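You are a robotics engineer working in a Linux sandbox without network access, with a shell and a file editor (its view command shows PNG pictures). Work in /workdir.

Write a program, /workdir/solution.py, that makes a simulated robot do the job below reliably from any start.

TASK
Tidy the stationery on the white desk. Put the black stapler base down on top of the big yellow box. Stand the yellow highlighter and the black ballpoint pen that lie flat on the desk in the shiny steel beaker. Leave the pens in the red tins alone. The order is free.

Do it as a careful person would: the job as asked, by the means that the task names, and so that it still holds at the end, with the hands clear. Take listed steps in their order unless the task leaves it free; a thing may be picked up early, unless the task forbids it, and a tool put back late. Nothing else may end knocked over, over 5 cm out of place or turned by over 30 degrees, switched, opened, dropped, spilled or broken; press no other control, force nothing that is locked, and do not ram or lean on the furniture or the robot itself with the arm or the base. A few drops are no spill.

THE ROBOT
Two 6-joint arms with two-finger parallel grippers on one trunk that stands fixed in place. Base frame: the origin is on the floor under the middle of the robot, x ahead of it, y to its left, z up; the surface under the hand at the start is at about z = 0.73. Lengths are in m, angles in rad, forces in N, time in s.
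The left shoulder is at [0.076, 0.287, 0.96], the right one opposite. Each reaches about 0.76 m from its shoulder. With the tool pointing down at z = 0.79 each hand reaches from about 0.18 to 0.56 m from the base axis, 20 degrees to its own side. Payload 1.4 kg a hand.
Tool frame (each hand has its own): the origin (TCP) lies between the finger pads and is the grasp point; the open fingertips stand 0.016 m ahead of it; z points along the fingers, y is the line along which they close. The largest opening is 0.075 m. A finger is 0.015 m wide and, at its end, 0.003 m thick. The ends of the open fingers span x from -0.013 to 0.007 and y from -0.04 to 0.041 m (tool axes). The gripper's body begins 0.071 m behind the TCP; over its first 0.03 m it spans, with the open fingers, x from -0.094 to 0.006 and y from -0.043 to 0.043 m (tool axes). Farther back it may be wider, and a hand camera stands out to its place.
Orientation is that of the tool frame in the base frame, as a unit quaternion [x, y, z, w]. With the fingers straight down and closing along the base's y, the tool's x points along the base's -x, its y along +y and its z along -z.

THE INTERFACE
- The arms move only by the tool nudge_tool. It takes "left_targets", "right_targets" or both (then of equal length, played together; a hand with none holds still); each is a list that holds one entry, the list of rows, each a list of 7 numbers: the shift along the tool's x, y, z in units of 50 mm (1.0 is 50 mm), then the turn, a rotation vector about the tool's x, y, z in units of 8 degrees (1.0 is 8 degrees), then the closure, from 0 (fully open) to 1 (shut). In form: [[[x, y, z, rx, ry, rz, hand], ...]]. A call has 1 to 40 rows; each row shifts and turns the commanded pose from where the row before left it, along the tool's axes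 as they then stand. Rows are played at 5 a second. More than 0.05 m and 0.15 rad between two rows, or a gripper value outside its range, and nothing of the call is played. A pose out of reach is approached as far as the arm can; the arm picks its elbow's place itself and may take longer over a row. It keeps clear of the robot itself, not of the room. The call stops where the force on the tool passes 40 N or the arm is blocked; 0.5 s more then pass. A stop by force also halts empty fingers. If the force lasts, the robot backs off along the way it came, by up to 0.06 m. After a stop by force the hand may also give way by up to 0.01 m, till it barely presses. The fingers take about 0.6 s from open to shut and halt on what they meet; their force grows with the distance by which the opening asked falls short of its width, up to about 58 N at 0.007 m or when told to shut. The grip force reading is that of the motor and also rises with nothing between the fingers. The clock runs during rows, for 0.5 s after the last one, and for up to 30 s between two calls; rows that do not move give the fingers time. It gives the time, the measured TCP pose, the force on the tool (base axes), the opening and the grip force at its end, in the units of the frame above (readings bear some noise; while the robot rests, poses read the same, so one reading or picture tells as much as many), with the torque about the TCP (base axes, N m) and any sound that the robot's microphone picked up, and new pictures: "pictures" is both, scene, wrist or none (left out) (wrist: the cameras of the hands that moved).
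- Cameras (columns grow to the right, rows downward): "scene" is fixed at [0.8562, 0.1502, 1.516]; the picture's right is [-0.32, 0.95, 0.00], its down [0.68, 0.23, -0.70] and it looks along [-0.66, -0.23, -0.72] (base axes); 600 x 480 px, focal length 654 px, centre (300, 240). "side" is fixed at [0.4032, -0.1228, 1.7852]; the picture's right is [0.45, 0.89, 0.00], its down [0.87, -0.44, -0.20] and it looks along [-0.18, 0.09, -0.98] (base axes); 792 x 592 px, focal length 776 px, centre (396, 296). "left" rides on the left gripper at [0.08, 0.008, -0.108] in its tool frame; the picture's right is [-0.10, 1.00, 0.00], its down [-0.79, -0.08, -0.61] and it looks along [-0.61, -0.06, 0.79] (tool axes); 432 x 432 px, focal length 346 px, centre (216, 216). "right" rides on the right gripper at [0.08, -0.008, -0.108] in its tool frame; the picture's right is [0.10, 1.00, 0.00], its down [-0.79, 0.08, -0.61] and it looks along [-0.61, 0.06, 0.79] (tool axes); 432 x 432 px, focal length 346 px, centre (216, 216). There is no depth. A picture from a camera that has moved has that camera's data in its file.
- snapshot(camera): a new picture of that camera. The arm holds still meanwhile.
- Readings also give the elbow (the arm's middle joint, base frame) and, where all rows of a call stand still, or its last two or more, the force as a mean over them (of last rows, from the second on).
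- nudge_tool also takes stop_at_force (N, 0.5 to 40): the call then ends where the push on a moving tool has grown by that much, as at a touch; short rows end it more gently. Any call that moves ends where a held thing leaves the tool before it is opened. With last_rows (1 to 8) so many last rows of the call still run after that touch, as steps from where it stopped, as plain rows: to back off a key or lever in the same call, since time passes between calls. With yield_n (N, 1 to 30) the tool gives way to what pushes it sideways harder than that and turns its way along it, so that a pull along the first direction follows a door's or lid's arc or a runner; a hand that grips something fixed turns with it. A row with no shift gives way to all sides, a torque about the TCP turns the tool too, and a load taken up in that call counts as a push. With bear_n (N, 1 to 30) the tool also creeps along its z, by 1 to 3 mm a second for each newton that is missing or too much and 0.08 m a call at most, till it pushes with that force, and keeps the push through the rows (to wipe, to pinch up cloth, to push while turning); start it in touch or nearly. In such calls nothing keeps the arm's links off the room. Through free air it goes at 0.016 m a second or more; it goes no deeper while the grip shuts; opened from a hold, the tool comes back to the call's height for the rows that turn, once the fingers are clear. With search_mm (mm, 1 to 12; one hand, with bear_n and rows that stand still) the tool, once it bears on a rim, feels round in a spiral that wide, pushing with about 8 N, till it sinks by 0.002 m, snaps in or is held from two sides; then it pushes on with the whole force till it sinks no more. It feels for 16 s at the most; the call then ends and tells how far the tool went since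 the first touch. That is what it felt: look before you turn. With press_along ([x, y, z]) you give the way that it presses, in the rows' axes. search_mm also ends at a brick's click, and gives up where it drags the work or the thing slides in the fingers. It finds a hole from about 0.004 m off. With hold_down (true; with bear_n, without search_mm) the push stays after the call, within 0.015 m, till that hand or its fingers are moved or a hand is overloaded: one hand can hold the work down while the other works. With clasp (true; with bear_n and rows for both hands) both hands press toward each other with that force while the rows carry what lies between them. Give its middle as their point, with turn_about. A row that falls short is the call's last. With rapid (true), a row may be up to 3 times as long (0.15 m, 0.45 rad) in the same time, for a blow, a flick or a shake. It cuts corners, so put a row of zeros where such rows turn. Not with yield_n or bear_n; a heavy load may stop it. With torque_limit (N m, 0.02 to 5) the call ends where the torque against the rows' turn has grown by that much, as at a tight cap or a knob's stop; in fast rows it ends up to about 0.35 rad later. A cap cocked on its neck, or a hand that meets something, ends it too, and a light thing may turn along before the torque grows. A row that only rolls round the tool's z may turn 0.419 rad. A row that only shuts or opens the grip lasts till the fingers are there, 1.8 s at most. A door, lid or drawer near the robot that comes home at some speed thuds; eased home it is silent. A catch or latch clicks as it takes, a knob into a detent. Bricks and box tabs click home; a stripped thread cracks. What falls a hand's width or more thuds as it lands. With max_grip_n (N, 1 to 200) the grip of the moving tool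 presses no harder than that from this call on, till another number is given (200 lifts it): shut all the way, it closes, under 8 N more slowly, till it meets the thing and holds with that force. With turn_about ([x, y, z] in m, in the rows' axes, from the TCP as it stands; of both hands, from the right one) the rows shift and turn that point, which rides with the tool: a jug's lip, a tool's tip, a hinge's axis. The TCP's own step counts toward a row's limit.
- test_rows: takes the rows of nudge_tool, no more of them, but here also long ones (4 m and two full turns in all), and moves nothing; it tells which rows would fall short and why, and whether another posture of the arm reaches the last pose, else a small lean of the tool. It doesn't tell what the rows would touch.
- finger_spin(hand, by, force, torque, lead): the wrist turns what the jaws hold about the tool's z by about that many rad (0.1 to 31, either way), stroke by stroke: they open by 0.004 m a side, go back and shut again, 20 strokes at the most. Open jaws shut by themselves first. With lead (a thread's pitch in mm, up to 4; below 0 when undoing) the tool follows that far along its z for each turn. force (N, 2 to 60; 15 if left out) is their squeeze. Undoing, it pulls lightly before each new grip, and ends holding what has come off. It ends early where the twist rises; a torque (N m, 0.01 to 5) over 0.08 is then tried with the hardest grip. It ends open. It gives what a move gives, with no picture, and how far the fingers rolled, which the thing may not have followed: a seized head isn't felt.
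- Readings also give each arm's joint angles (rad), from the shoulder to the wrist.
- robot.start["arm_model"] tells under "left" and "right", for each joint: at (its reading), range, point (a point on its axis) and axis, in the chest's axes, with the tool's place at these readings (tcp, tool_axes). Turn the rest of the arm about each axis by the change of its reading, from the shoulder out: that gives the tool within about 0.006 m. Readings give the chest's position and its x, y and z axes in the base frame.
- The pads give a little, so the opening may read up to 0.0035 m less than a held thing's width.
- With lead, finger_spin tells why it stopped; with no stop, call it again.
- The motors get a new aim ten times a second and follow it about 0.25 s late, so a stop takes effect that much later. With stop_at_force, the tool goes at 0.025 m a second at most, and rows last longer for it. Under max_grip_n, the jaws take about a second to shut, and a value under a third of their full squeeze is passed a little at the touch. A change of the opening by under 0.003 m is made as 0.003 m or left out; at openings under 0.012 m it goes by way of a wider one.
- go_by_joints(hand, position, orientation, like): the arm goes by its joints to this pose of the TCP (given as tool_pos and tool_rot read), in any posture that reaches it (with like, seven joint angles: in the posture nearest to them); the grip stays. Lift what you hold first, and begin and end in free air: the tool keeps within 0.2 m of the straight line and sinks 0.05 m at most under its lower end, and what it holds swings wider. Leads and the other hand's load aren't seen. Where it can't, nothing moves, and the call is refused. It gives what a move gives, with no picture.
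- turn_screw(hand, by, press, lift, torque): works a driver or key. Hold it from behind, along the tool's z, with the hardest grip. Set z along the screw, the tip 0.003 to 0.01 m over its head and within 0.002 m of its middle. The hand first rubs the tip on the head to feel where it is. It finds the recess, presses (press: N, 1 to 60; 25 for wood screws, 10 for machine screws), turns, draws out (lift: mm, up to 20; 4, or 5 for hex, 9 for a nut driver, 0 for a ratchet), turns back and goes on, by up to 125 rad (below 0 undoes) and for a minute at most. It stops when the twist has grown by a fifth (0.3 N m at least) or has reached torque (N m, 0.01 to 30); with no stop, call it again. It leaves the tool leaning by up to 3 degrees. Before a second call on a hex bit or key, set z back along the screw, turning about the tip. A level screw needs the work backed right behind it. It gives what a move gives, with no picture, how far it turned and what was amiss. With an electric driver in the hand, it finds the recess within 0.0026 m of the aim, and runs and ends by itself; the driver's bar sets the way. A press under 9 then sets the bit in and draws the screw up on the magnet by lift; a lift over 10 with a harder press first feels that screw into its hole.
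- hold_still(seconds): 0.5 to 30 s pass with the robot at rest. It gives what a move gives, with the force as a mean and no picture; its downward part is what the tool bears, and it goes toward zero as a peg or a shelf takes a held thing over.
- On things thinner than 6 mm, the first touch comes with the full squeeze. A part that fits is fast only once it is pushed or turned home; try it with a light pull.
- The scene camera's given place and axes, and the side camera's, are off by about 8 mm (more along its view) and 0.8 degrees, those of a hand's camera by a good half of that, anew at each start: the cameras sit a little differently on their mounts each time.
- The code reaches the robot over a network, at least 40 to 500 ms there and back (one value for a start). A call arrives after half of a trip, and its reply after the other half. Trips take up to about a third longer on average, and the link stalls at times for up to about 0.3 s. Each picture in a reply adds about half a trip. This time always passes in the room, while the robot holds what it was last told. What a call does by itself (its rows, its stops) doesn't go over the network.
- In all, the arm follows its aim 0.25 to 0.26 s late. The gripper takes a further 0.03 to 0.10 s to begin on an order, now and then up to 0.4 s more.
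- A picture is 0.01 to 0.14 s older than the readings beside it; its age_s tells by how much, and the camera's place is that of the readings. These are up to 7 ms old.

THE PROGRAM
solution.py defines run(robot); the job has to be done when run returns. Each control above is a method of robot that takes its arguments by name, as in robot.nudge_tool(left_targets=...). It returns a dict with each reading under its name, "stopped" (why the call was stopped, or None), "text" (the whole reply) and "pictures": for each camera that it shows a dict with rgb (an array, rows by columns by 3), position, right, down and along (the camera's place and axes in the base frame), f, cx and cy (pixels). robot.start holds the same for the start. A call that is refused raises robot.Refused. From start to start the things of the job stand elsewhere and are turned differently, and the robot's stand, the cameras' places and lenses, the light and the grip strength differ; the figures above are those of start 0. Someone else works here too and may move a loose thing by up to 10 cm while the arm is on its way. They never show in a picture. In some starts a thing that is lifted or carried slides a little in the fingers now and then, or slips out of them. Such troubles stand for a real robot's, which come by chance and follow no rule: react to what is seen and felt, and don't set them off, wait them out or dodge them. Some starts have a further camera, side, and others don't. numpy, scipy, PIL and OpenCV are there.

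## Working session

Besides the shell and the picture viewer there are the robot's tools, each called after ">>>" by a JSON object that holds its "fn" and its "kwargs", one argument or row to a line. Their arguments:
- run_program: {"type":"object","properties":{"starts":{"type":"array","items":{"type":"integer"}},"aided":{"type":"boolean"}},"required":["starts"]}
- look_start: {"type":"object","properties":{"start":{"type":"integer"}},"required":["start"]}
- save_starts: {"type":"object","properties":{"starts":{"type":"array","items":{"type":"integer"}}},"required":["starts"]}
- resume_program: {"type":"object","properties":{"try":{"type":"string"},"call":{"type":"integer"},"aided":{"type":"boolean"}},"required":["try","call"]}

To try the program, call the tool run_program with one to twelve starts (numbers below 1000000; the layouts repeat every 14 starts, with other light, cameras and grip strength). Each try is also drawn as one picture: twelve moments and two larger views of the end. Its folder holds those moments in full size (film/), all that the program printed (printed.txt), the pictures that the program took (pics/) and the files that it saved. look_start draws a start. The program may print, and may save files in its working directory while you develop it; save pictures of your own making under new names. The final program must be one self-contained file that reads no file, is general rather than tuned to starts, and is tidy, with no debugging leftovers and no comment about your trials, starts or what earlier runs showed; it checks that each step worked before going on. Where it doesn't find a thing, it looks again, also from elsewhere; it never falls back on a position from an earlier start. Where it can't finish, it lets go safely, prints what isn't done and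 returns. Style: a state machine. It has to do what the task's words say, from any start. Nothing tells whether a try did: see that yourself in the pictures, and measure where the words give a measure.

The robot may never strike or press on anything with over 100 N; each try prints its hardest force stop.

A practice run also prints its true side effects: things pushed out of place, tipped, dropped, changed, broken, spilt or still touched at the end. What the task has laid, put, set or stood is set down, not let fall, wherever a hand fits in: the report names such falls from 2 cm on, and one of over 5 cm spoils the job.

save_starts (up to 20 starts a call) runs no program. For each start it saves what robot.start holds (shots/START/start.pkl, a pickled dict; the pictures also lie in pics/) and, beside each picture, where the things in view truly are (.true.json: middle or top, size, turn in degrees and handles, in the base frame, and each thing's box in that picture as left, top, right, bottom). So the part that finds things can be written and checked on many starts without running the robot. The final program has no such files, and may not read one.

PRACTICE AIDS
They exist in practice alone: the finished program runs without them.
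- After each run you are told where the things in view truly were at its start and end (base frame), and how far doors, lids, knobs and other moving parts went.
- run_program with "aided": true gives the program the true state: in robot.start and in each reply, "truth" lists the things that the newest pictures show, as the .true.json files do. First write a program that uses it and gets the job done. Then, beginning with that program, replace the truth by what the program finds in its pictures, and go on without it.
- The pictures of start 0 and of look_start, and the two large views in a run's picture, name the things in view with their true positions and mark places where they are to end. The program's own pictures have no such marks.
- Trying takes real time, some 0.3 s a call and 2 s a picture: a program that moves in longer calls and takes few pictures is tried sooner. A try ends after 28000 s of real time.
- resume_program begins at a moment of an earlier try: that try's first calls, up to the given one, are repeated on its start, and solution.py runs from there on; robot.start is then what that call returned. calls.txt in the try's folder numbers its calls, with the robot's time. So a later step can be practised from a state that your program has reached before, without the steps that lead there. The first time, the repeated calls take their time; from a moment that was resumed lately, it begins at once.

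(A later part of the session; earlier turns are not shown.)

View /workdir/view/a.png

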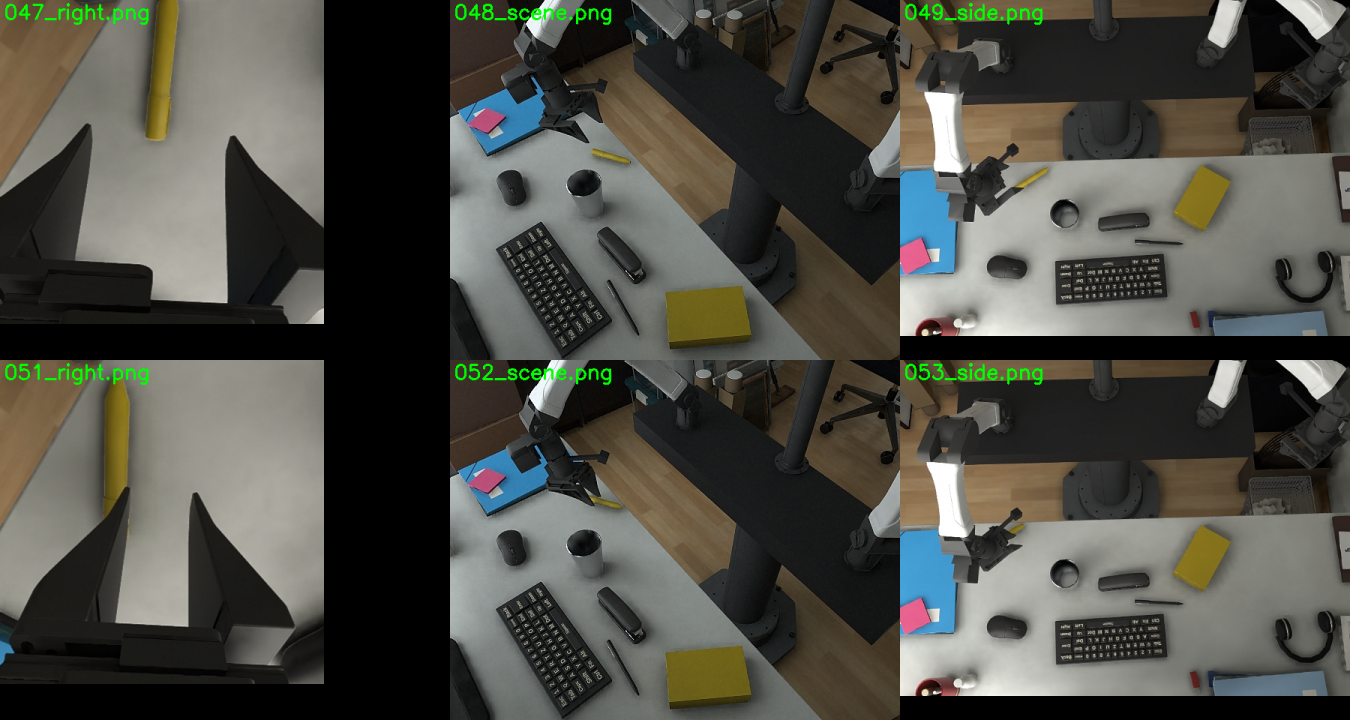

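View /workdir/view/pm.png

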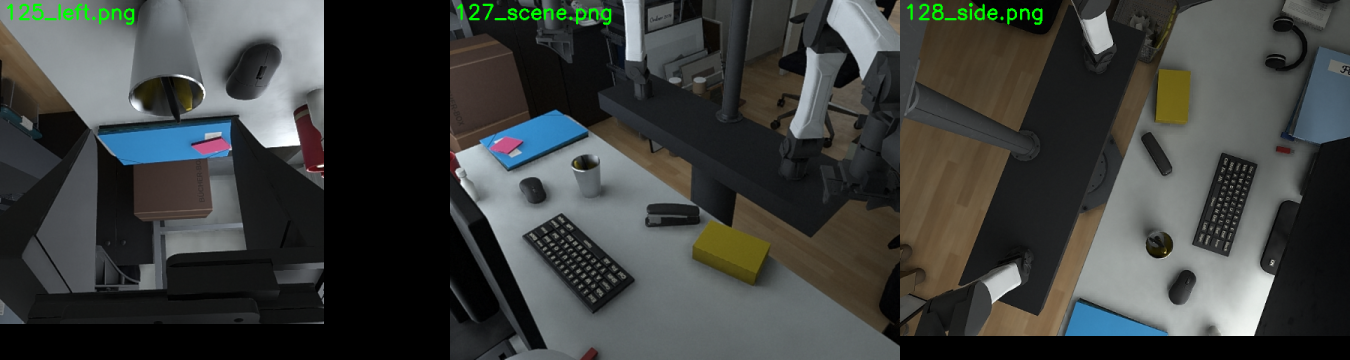

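>>> {"fn": "run_program", "kwargs": {
  "starts": [133,134,135,136,137,138,139]
}}

```text
start 133: the program ran to its end; ended at 364 s after 181 calls; force stops 0; side effects: none; picture: runs/036_start133/film.png
truly, at the start (base frame, m): stapler middle [0.308, -0.041, 0.746], turned -180.0 degrees; photo paper box middle [0.309, 0.314, 0.755], turned 12.0 degrees; highlighter middle [0.42, -0.24, 0.739], turned -150.0 degrees; steel beaker middle [0.444, -0.04, 0.785], turned -11.0 degrees; ballpoint pen middle [0.457, 0.241, 0.735], turned -75.0 degrees; computer mouse middle [0.54, -0.24, 0.749], turned -10.0 degrees; document folder middle [0.4, -0.498, 0.747], turned -88.0 degrees; document folder middle [0.4, -0.498, 0.74], turned -89.0 degrees; document folder middle [0.4, -0.498, 0.733], turned -91.0 degrees; sticky note pad middle [0.5, -0.5, 0.755], turned -65.0 degrees; lid middle [0.68, -0.335, 0.833], turned -90.0 degrees; stapler arm middle [0.307, -0.041, 0.771], turned to -0.0 degrees (shut 0.0, open 9.0); keyboard right key middle [0.542, -0.076, 0.743], slid to -0.0 (shut 0.0, open 0.003); glue bottle middle [0.68, -0.335, 0.784], turned -90.0 degrees; keyboard down key middle [0.563, -0.075, 0.743], slid to -0.0 (shut 0.0, open 0.003); pencil middle [0.699, -0.378, 0.819], turned 94.0 degrees
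truly, at the end (base frame, m): stapler middle [0.312, 0.316, 0.796], turned -168.0 degrees; photo paper box middle [0.309, 0.314, 0.755], turned 12.0 degrees; highlighter middle [0.453, -0.047, 0.791], turned -61.0 degrees; steel beaker middle [0.444, -0.04, 0.785], turned -11.0 degrees; ballpoint pen middle [0.452, -0.03, 0.804], turned 84.0 degrees; stapler arm middle [0.31, 0.315, 0.821], turned to -0.0 degrees (shut 0.0, open 9.0); document folder middle [0.4, -0.498, 0.747], turned -88.0 degrees; document folder middle [0.4, -0.498, 0.74], turned -89.0 degrees; document folder middle [0.4, -0.498, 0.733], turned -91.0 degrees; sticky note pad middle [0.5, -0.5, 0.755], turned -65.0 degrees
truly, parts that move: stapler arm turns from 0 (shut) to 9 (open) degrees: -0 at the start, -0 to -0 on the way, -0 at the end; keyboard right key slides from 0 (shut) to 3 (open) mm: -0 at the start, -0 to -0 on the way, -0 at the end; keyboard down key slides from 0 (shut) to 3 (open) mm: -0 at the start, -0 to -0 on the way, -0 at the end; keyboard ctrl key slides from 0 (shut) to 3 (open) mm: -0 at the start, -0 to -0 on the way, -0 at the end; keyboard shift key slides from 0 (shut) to 3 (open) mm: -0 at the start, -0 to -0 on the way, -0 at the end; keyboard fn key slides from 0 (shut) to 3 (open) mm: -0 at the start, -0 to -0 on the way, -0 at the end; keyboard caps key slides from 0 (shut) to 3 (open) mm: -0 at the start, -0 to -0 on the way, -0 at the end; keyboard y key slides from 0 (shut) to 3 (open) mm: -0 at the start, -0 to -0 on the way, -0 at the end

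start 134: the program ran to its end; ended at 223 s after 155 calls; force stops 0; side effects: none; picture: runs/036_start134/film.png
truly, at the start (base frame, m): stapler middle [0.305, 0.027, 0.746], turned -85.0 degrees; photo paper box middle [0.392, 0.31, 0.755], turned -104.0 degrees; highlighter middle [0.393, -0.232, 0.739], turned 171.0 degrees; steel beaker middle [0.486, 0.002, 0.785], turned -6.0 degrees; ballpoint pen middle [0.571, 0.345, 0.735], turned -74.0 degrees; document folder middle [0.45, -0.498, 0.747], turned -88.0 degrees; computer mouse middle [0.59, -0.24, 0.749], turned -10.0 degrees; document folder middle [0.45, -0.498, 0.74], turned -89.0 degrees; document folder middle [0.45, -0.498, 0.733], turned -91.0 degrees; sticky note pad middle [0.55, -0.5, 0.755], turned -65.0 degrees; stapler arm middle [0.305, 0.026, 0.771], turned to -0.0 degrees (shut 0.0, open 9.0); keyboard right key middle [0.592, -0.076, 0.743], slid to -0.0 (shut 0.0, open 0.003); lid middle [0.73, -0.335, 0.833], turned -90.0 degrees; keyboard down key middle [0.613, -0.075, 0.743], slid to -0.0 (shut 0.0, open 0.003); glue bottle middle [0.73, -0.335, 0.784], turned -90.0 degrees; keyboard left key middle [0.591, -0.038, 0.743], slid to -0.0 (shut 0.0, open 0.003)
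truly, at the end (base frame, m): stapler middle [0.393, 0.311, 0.796], turned -104.0 degrees; photo paper box middle [0.392, 0.31, 0.755], turned -104.0 degrees; highlighter middle [0.472, 0.012, 0.792], turned -76.0 degrees; steel beaker middle [0.486, 0.002, 0.785], turned -6.0 degrees; ballpoint pen middle [0.476, -0.013, 0.804], turned -178.0 degrees; stapler arm middle [0.393, 0.31, 0.821], turned to -0.0 degrees (shut 0.0, open 9.0); document folder middle [0.45, -0.498, 0.747], turned -88.0 degrees; document folder middle [0.45, -0.498, 0.74], turned -89.0 degrees; document folder middle [0.45, -0.498, 0.733], turned -91.0 degrees; sticky note pad middle [0.55, -0.5, 0.755], turned -65.0 degrees
truly, parts that move: stapler arm turns from 0 (shut) to 9 (open) degrees: -0 at the start, -0 to -0 on the way, -0 at the end; keyboard right key slides from 0 (shut) to 3 (open) mm: -0 at the start, -0 to -0 on the way, -0 at the end; keyboard down key slides from 0 (shut) to 3 (open) mm: -0 at the start, -0 to -0 on the way, -0 at the end; keyboard left key slides from 0 (shut) to 3 (open) mm: -0 at the start, -0 to -0 on the way, -0 at the end; keyboard ctrl key slides from 0 (shut) to 3 (open) mm: -0 at the start, -0 to -0 on the way, -0 at the end; keyboard fn key slides from 0 (shut) to 3 (open) mm: -0 at the start, -0 to -0 on the way, -0 at the end; keyboard shift key slides from 0 (shut) to 3 (open) mm: -0 at the start, -0 to -0 on the way, -0 at the end; keyboard caps key slides from 0 (shut) to 3 (open) mm: -0 at the start, -0 to -0 on the way, -0 at the end

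start 135: the program ran to its end; ended at 264 s after 160 calls; force stops 0; side effects: none; picture: runs/036_start135/film.png
truly, at the start (base frame, m): stapler middle [0.433, 0.023, 0.746], turned -94.0 degrees; photo paper box middle [0.351, 0.195, 0.755], turned 176.0 degrees; highlighter middle [0.407, -0.29, 0.739], turned 44.0 degrees; steel beaker middle [0.427, -0.158, 0.785], turned -28.0 degrees; ballpoint pen middle [0.562, 0.228, 0.735], turned 20.0 degrees; computer mouse middle [0.59, -0.29, 0.749], turned -10.0 degrees; document folder middle [0.45, -0.548, 0.747], turned -88.0 degrees; keyboard ctrl key middle [0.583, 0.128, 0.743], slid to -0.0 (shut 0.0, open 0.003); document folder middle [0.45, -0.548, 0.74], turned -89.0 degrees; document folder middle [0.45, -0.548, 0.733], turned -91.0 degrees; keyboard right key middle [0.592, -0.126, 0.743], slid to -0.0 (shut 0.0, open 0.003); stapler arm middle [0.433, 0.022, 0.771], turned to -0.0 degrees (shut 0.0, open 9.0); keyboard fn key middle [0.584, 0.099, 0.743], slid to -0.0 (shut 0.0, open 0.003); keyboard shift key middle [0.605, 0.119, 0.743], slid to -0.0 (shut 0.0, open 0.003); keyboard down key middle [0.613, -0.125, 0.743], slid to -0.0 (shut 0.0, open 0.003); keyboard left key middle [0.591, -0.088, 0.743], slid to -0.0 (shut 0.0, open 0.003)
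truly, at the end (base frame, m): stapler middle [0.352, 0.195, 0.796], turned -4.0 degrees; photo paper box middle [0.351, 0.195, 0.755], turned 176.0 degrees; highlighter middle [0.435, -0.161, 0.791], turned -107.0 degrees; steel beaker middle [0.424, -0.159, 0.785], turned -29.0 degrees; ballpoint pen middle [0.41, -0.17, 0.804], turned 119.0 degrees; document folder middle [0.45, -0.548, 0.747], turned -88.0 degrees; document folder middle [0.45, -0.548, 0.74], turned -89.0 degrees; document folder middle [0.45, -0.548, 0.733], turned -91.0 degrees; stapler arm middle [0.353, 0.195, 0.821], turned to -0.0 degrees (shut 0.0, open 9.0); sticky note pad middle [0.55, -0.55, 0.755], turned -65.0 degrees
truly, parts that move: keyboard ctrl key slides from 0 (shut) to 3 (open) mm: -0 at the start, -0 to -0 on the way, -0 at the end; keyboard right key slides from 0 (shut) to 3 (open) mm: -0 at the start, -0 to -0 on the way, -0 at the end; stapler arm turns from 0 (shut) to 9 (open) degrees: -0 at the start, -0 to 0.1 on the way, -0 at the end; keyboard fn key slides from 0 (shut) to 3 (open) mm: -0 at the start, -0 to -0 on the way, -0 at the end; keyboard shift key slides from 0 (shut) to 3 (open) mm: -0 at the start, -0 to -0 on the way, -0 at the end; keyboard down key slides from 0 (shut) to 3 (open) mm: -0 at the start, -0 to -0 on the way, -0 at the end; keyboard left key slides from 0 (shut) to 3 (open) mm: -0 at the start, -0 to -0 on the way, -0 at the end; keyboard up key slides from 0 (shut) to 3 (open) mm: -0 at the start, -0 to -0 on the way, -0 at the end

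start 136: the program ran to its end; ended at 214 s after 143 calls; force stops 0; side effects: none; picture: runs/036_start136/film.png
truly, at the start (base frame, m): stapler middle [0.361, 0.018, 0.746], turned 27.0 degrees; photo paper box middle [0.358, 0.238, 0.755], turned 78.0 degrees; highlighter middle [0.469, -0.218, 0.739], turned 20.0 degrees; steel beaker middle [0.374, -0.109, 0.785], turned -133.0 degrees; ballpoint pen middle [0.572, 0.257, 0.735], turned -118.0 degrees; computer mouse middle [0.59, -0.29, 0.749], turned -10.0 degrees; document folder middle [0.45, -0.548, 0.747], turned -88.0 degrees; document folder middle [0.45, -0.548, 0.74], turned -89.0 degrees; document folder middle [0.45, -0.548, 0.733], turned -91.0 degrees; keyboard right key middle [0.592, -0.126, 0.743], slid to -0.0 (shut 0.0, open 0.003); stapler arm middle [0.362, 0.019, 0.771], turned to -0.0 degrees (shut 0.0, open 9.0); keyboard down key middle [0.613, -0.125, 0.743], slid to -0.0 (shut 0.0, open 0.003); keyboard left key middle [0.591, -0.088, 0.743], slid to -0.0 (shut 0.0, open 0.003); sticky note pad middle [0.55, -0.55, 0.755], turned -65.0 degrees; keyboard up key middle [0.612, -0.087, 0.743], slid to -0.0 (shut 0.0, open 0.003); enter key middle [0.645, -0.124, 0.743], slid to -0.0 (shut 0.0, open 0.003)
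truly, at the end (base frame, m): stapler middle [0.358, 0.24, 0.796], turned 78.0 degrees; photo paper box middle [0.358, 0.238, 0.755], turned 78.0 degrees; highlighter middle [0.373, -0.119, 0.791], turned 177.0 degrees; steel beaker middle [0.374, -0.109, 0.785], turned -133.0 degrees; ballpoint pen middle [0.355, -0.117, 0.803], turned -124.0 degrees; stapler arm middle [0.359, 0.241, 0.821], turned to -0.0 degrees (shut 0.0, open 9.0); document folder middle [0.45, -0.548, 0.747], turned -88.0 degrees; document folder middle [0.45, -0.548, 0.74], turned -89.0 degrees; document folder middle [0.45, -0.548, 0.733], turned -91.0 degrees; thick envelope middle [0.4, 0.765, 0.744], turned -93.0 degrees; sticky note pad middle [0.55, -0.55, 0.755], turned -65.0 degrees; notebook middle [0.39, 0.788, 0.736], turned -90.0 degrees
truly, parts that move: keyboard right key slides from 0 (shut) to 3 (open) mm: -0 at the start, -0 to -0 on the way, -0 at the end; stapler arm turns from 0 (shut) to 9 (open) degrees: -0 at the start, -0 to -0 on the way, -0 at the end; keyboard down key slides from 0 (shut) to 3 (open) mm: -0 at the start, -0 to -0 on the way, -0 at the end; keyboard left key slides from 0 (shut) to 3 (open) mm: -0 at the start, -0 to -0 on the way, -0 at the end; keyboard up key slides from 0 (shut) to 3 (open) mm: -0 at the start, -0 to -0 on the way, -0 at the end; enter key slides from 0 (shut) to 3 (open) mm: -0 at the start, -0 to -0 on the way, -0 at the end; keyboard ctrl key slides from 0 (shut) to 3 (open) mm: -0 at the start, -0 to -0 on the way, -0 at the end; keyboard shift key slides from 0 (shut) to 3 (open) mm: -0 at the start, -0 to -0 on the way, -0 at the end

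start 137: the program ran to its end; ended at 213 s after 143 calls; force stops 0; side effects: none; picture: runs/036_start137/film.png
truly, at the start (base frame, m): stapler middle [0.325, -0.016, 0.746], turned -123.0 degrees; photo paper box middle [0.317, 0.296, 0.755], turned 155.0 degrees; highlighter middle [0.38, -0.21, 0.739], turned -173.0 degrees; steel beaker middle [0.442, -0.085, 0.785], turned 88.0 degrees; ballpoint pen middle [0.482, 0.227, 0.735], turned -98.0 degrees; computer mouse middle [0.54, -0.29, 0.749], turned -10.0 degrees; keyboard right key middle [0.542, -0.126, 0.743], slid to -0.0 (shut 0.0, open 0.003); keyboard down key middle [0.563, -0.125, 0.743], slid to -0.0 (shut 0.0, open 0.003); document folder middle [0.4, -0.548, 0.747], turned -88.0 degrees; document folder middle [0.4, -0.548, 0.74], turned -89.0 degrees; document folder middle [0.4, -0.548, 0.733], turned -91.0 degrees; keyboard left key middle [0.541, -0.088, 0.743], slid to -0.0 (shut 0.0, open 0.003); lid middle [0.68, -0.385, 0.833], turned -90.0 degrees; enter key middle [0.595, -0.124, 0.743], slid to -0.0 (shut 0.0, open 0.003); keyboard up key middle [0.562, -0.087, 0.743], slid to -0.0 (shut 0.0, open 0.003); stapler arm middle [0.324, -0.017, 0.771], turned to -0.0 degrees (shut 0.0, open 9.0)
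truly, at the end (base frame, m): stapler middle [0.316, 0.297, 0.796], turned -25.0 degrees; photo paper box middle [0.317, 0.296, 0.755], turned 155.0 degrees; highlighter middle [0.45, -0.097, 0.792], turned -84.0 degrees; steel beaker middle [0.442, -0.085, 0.785], turned 88.0 degrees; ballpoint pen middle [0.429, -0.097, 0.801], turned -91.0 degrees; stapler arm middle [0.317, 0.297, 0.821], turned to -0.0 degrees (shut 0.0, open 9.0); document folder middle [0.4, -0.548, 0.747], turned -88.0 degrees; document folder middle [0.4, -0.548, 0.74], turned -89.0 degrees; document folder middle [0.4, -0.548, 0.733], turned -91.0 degrees; sticky note pad middle [0.5, -0.55, 0.755], turned -65.0 degrees; headset middle [0.599, 0.548, 0.759], turned -82.0 degrees
truly, parts that move: keyboard right key slides from 0 (shut) to 3 (open) mm: -0 at the start, -0 to -0 on the way, -0 at the end; keyboard down key slides from 0 (shut) to 3 (open) mm: -0 at the start, -0 to -0 on the way, -0 at the end; keyboard left key slides from 0 (shut) to 3 (open) mm: -0 at the start, -0 to -0 on the way, -0 at the end; enter key slides from 0 (shut) to 3 (open) mm: -0 at the start, -0 to -0 on the way, -0 at the end; keyboard up key slides from 0 (shut) to 3 (open) mm: -0 at the start, -0 to -0 on the way, -0 at the end; stapler arm turns from 0 (shut) to 9 (open) degrees: -0 at the start, -0 to -0 on the way, -0 at the end; keyboard ctrl key slides from 0 (shut) to 3 (open) mm: -0 at the start, -0 to -0 on the way, -0 at the end; keyboard shift key slides from 0 (shut) to 3 (open) mm: -0 at the start, -0 to -0 on the way, -0 at the end

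start 138: the program ran to its end; ended at 279 s after 162 calls; force stops 0; side effects: none; picture: runs/036_start138/film.png
truly, at the start (base frame, m): stapler middle [0.305, -0.008, 0.746], turned -2.0 degrees; photo paper box middle [0.351, 0.248, 0.755], turned 31.0 degrees; highlighter middle [0.422, -0.176, 0.739], turned -2.0 degrees; steel beaker middle [0.453, -0.032, 0.785], turned 178.0 degrees; ballpoint pen middle [0.523, 0.243, 0.735], turned -94.0 degrees; computer mouse middle [0.54, -0.29, 0.749], turned -10.0 degrees; keyboard right key middle [0.542, -0.126, 0.743], slid to -0.0 (shut 0.0, open 0.003); keyboard down key middle [0.563, -0.125, 0.743], slid to -0.0 (shut 0.0, open 0.003); document folder middle [0.4, -0.548, 0.747], turned -88.0 degrees; document folder middle [0.4, -0.548, 0.74], turned -89.0 degrees; document folder middle [0.4, -0.548, 0.733], turned -91.0 degrees; keyboard left key middle [0.541, -0.088, 0.743], slid to -0.0 (shut 0.0, open 0.003); enter key middle [0.595, -0.124, 0.743], slid to -0.0 (shut 0.0, open 0.003); lid middle [0.68, -0.385, 0.833], turned -90.0 degrees; keyboard up key middle [0.562, -0.087, 0.743], slid to -0.0 (shut 0.0, open 0.003); keyboard del key middle [0.583, -0.086, 0.743], slid to -0.0 (shut 0.0, open 0.003)
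truly, at the end (base frame, m): stapler middle [0.351, 0.249, 0.796], turned 31.0 degrees; photo paper box middle [0.351, 0.248, 0.755], turned 31.0 degrees; highlighter middle [0.442, -0.02, 0.792], turned 117.0 degrees; steel beaker middle [0.452, -0.031, 0.785], turned 178.0 degrees; ballpoint pen middle [0.455, -0.043, 0.804], turned -75.0 degrees; document folder middle [0.4, -0.548, 0.747], turned -88.0 degrees; document folder middle [0.4, -0.548, 0.74], turned -89.0 degrees; stapler arm middle [0.352, 0.25, 0.821], turned to -0.0 degrees (shut 0.0, open 9.0); document folder middle [0.4, -0.548, 0.733], turned -91.0 degrees; sticky note pad middle [0.5, -0.55, 0.755], turned -65.0 degrees; thick envelope middle [0.35, 0.765, 0.744], turned -93.0 degrees; notebook middle [0.34, 0.788, 0.736], turned -90.0 degrees; headset middle [0.599, 0.548, 0.759], turned -82.0 degrees
truly, parts that move: keyboard right key slides from 0 (shut) to 3 (open) mm: -0 at the start, -0 to -0 on the way, -0 at the end; keyboard down key slides from 0 (shut) to 3 (open) mm: -0 at the start, -0 to -0 on the way, -0 at the end; keyboard left key slides from 0 (shut) to 3 (open) mm: -0 at the start, -0 to -0 on the way, -0 at the end; enter key slides from 0 (shut) to 3 (open) mm: -0 at the start, -0 to -0 on the way, -0 at the end; keyboard up key slides from 0 (shut) to 3 (open) mm: -0 at the start, -0 to -0 on the way, -0 at the end; keyboard del key slides from 0 (shut) to 3 (open) mm: -0 at the start, -0 to -0 on the way, -0 at the end; keyboard ctrl key slides from 0 (shut) to 3 (open) mm: -0 at the start, -0 to -0 on the way, -0 at the end; keyboard shift key slides from 0 (shut) to 3 (open) mm: -0 at the start, -0 to -0 on the way, -0 at the end

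start 139: the program ran to its end; ended at 273 s after 185 calls; force stops 0; side effects: none; picture: runs/036_start139/film.png
truly, at the start (base frame, m): stapler middle [0.354, 0.05, 0.746], turned -16.0 degrees; photo paper box middle [0.433, 0.305, 0.755], turned -15.0 degrees; highlighter middle [0.39, -0.184, 0.739], turned -116.0 degrees; steel beaker middle [0.451, -0.066, 0.785], turned -78.0 degrees; ballpoint pen middle [0.62, 0.187, 0.735], turned 175.0 degrees; stapler arm middle [0.355, 0.05, 0.771], turned to -0.0 degrees (shut 0.0, open 9.0); keyboard ctrl key middle [0.584, 0.128, 0.743], slid to -0.0 (shut 0.0, open 0.003); keyboard fn key middle [0.585, 0.099, 0.743], slid to -0.0 (shut 0.0, open 0.003); keyboard alt key middle [0.586, 0.07, 0.743], slid to -0.0 (shut 0.0, open 0.003); keyboard left key middle [0.591, -0.088, 0.743], slid to -0.0 (shut 0.0, open 0.003); keyboard shift key middle [0.605, 0.119, 0.743], slid to -0.0 (shut 0.0, open 0.003); keyboard right key middle [0.592, -0.126, 0.743], slid to -0.0 (shut 0.0, open 0.003); keyboard y key middle [0.606, 0.085, 0.743], slid to -0.0 (shut 0.0, open 0.003); keyboard space key middle [0.588, -0.006, 0.743], slid to -0.0 (shut 0.0, open 0.003)
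truly, at the end (base frame, m): stapler middle [0.441, 0.304, 0.796], turned -15.0 degrees; photo paper box middle [0.433, 0.305, 0.755], turned -15.0 degrees; highlighter middle [0.448, -0.069, 0.791], turned 170.0 degrees; steel beaker middle [0.451, -0.066, 0.785], turned -78.0 degrees; ballpoint pen middle [0.451, -0.054, 0.804], turned 166.0 degrees; stapler arm middle [0.442, 0.304, 0.821], turned to -0.0 degrees (shut 0.0, open 9.0); document folder middle [0.45, -0.548, 0.747], turned -88.0 degrees; document folder middle [0.45, -0.548, 0.74], turned -90.0 degrees; document folder middle [0.45, -0.548, 0.733], turned -91.0 degrees; sticky note pad middle [0.55, -0.55, 0.755], turned -65.0 degrees
truly, parts that move: stapler arm turns from 0 (shut) to 9 (open) degrees: -0 at the start, -0 to -0 on the way, -0 at the end; keyboard ctrl key slides from 0 (shut) to 3 (open) mm: -0 at the start, -0 to -0 on the way, -0 at the end; keyboard fn key slides from 0 (shut) to 3 (open) mm: -0 at the start, -0 to -0 on the way, -0 at the end; keyboard alt key slides from 0 (shut) to 3 (open) mm: -0 at the start, -0 to -0 on the way, -0 at the end; keyboard left key slides from 0 (shut) to 3 (open) mm: -0 at the start, -0 to -0 on the way, -0 at the end; keyboard shift key slides from 0 (shut) to 3 (open) mm: -0 at the start, -0 to -0 on the way, -0 at the end; keyboard right key slides from 0 (shut) to 3 (open) mm: -0 at the start, -0 to -0 on the way, -0 at the end; keyboard y key slides from 0 (shut) to 3 (open) mm: -0 at the start, -0 to -0 on the way, -0 at the end
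Trouble: the left hand was stopped: stopped in row 5 (left hand): the held thing left the tool; the commanded pose is now the measured one.
```

```bash
cd /workdir && cmp solution.py tools/solution_v32.py && echo same && wc -l solution.py && python3 -m py_compile solution.py && echo compiles && grep -n "open(\|pickle\|truth\|imwrite\|np.save\|np.load" solution.py; ls runs | tail -16; for d in runs/*start139* runs/*start129* runs/*start128* runs/*start133*; do echo "== $d"; cat $d/printed.txt | tail -30; done
```

```text
same
1705 solution.py
compiles
034_start35
034_start7
035_start126
035_start127
035_start128
035_start129
035_start130
035_start131
035_start132
036_start133
036_start134
036_start135
036_start136
036_start137
036_start138
036_start139
== runs/036_start139
Trouble: the left hand was stopped: stopped in row 5 (left hand): the held thing left the tool; the commanded pose is now the measured one.
== runs/035_start129
Trouble: the right hand was stopped: stopped in row 5 (right hand): the held thing left the tool; the commanded pose is now the measured one.
Trouble: the left hand was stopped: stopped in row 5 (left hand): the held thing left the tool; the commanded pose is now the measured one.
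== runs/035_start128
Trouble: the highlighter is no longer there.
== runs/036_start133
```

View /workdir/runs/036_start139/film.png

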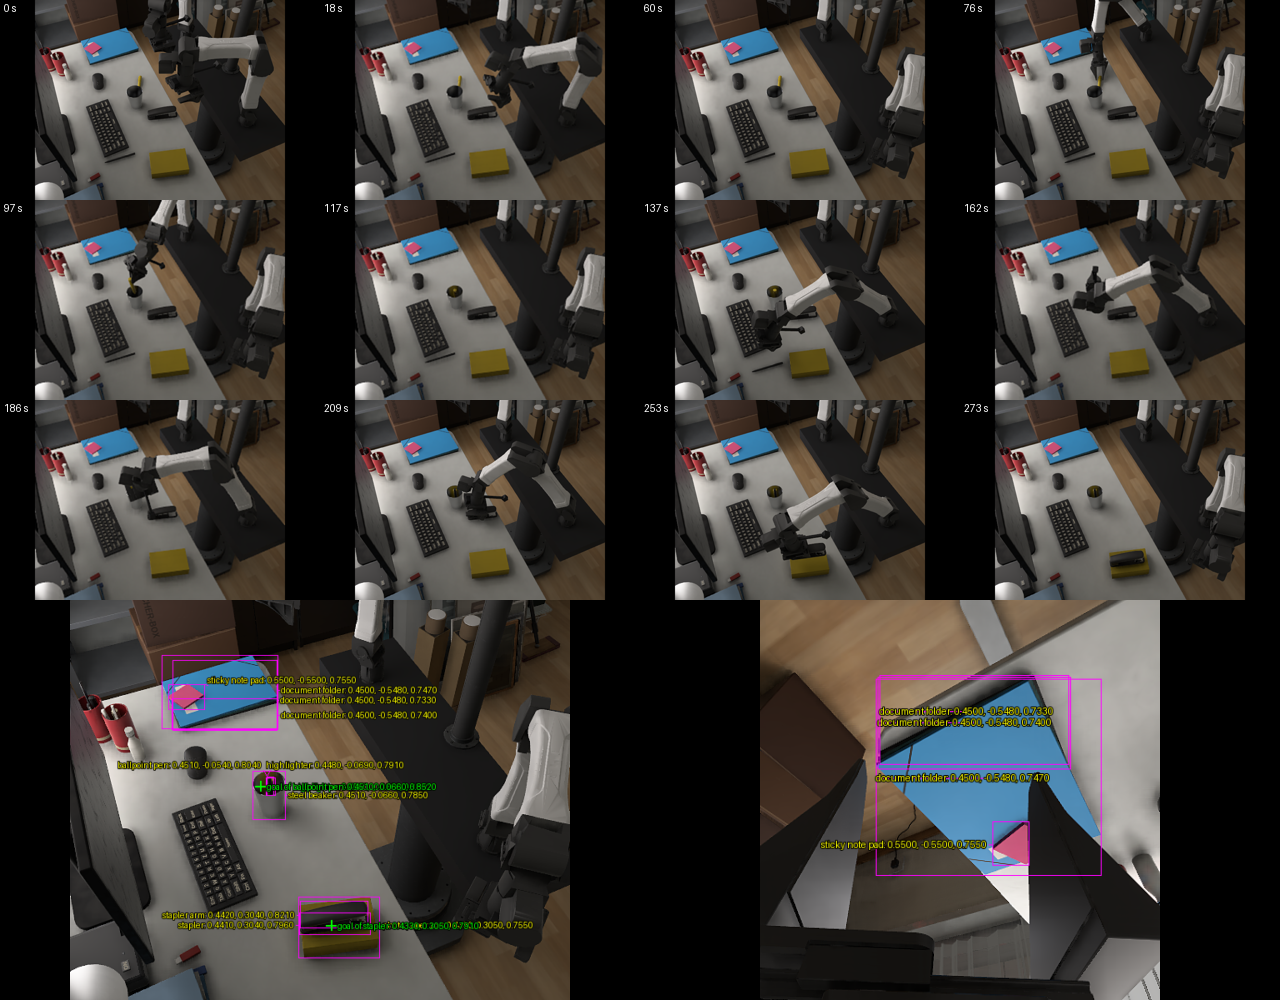

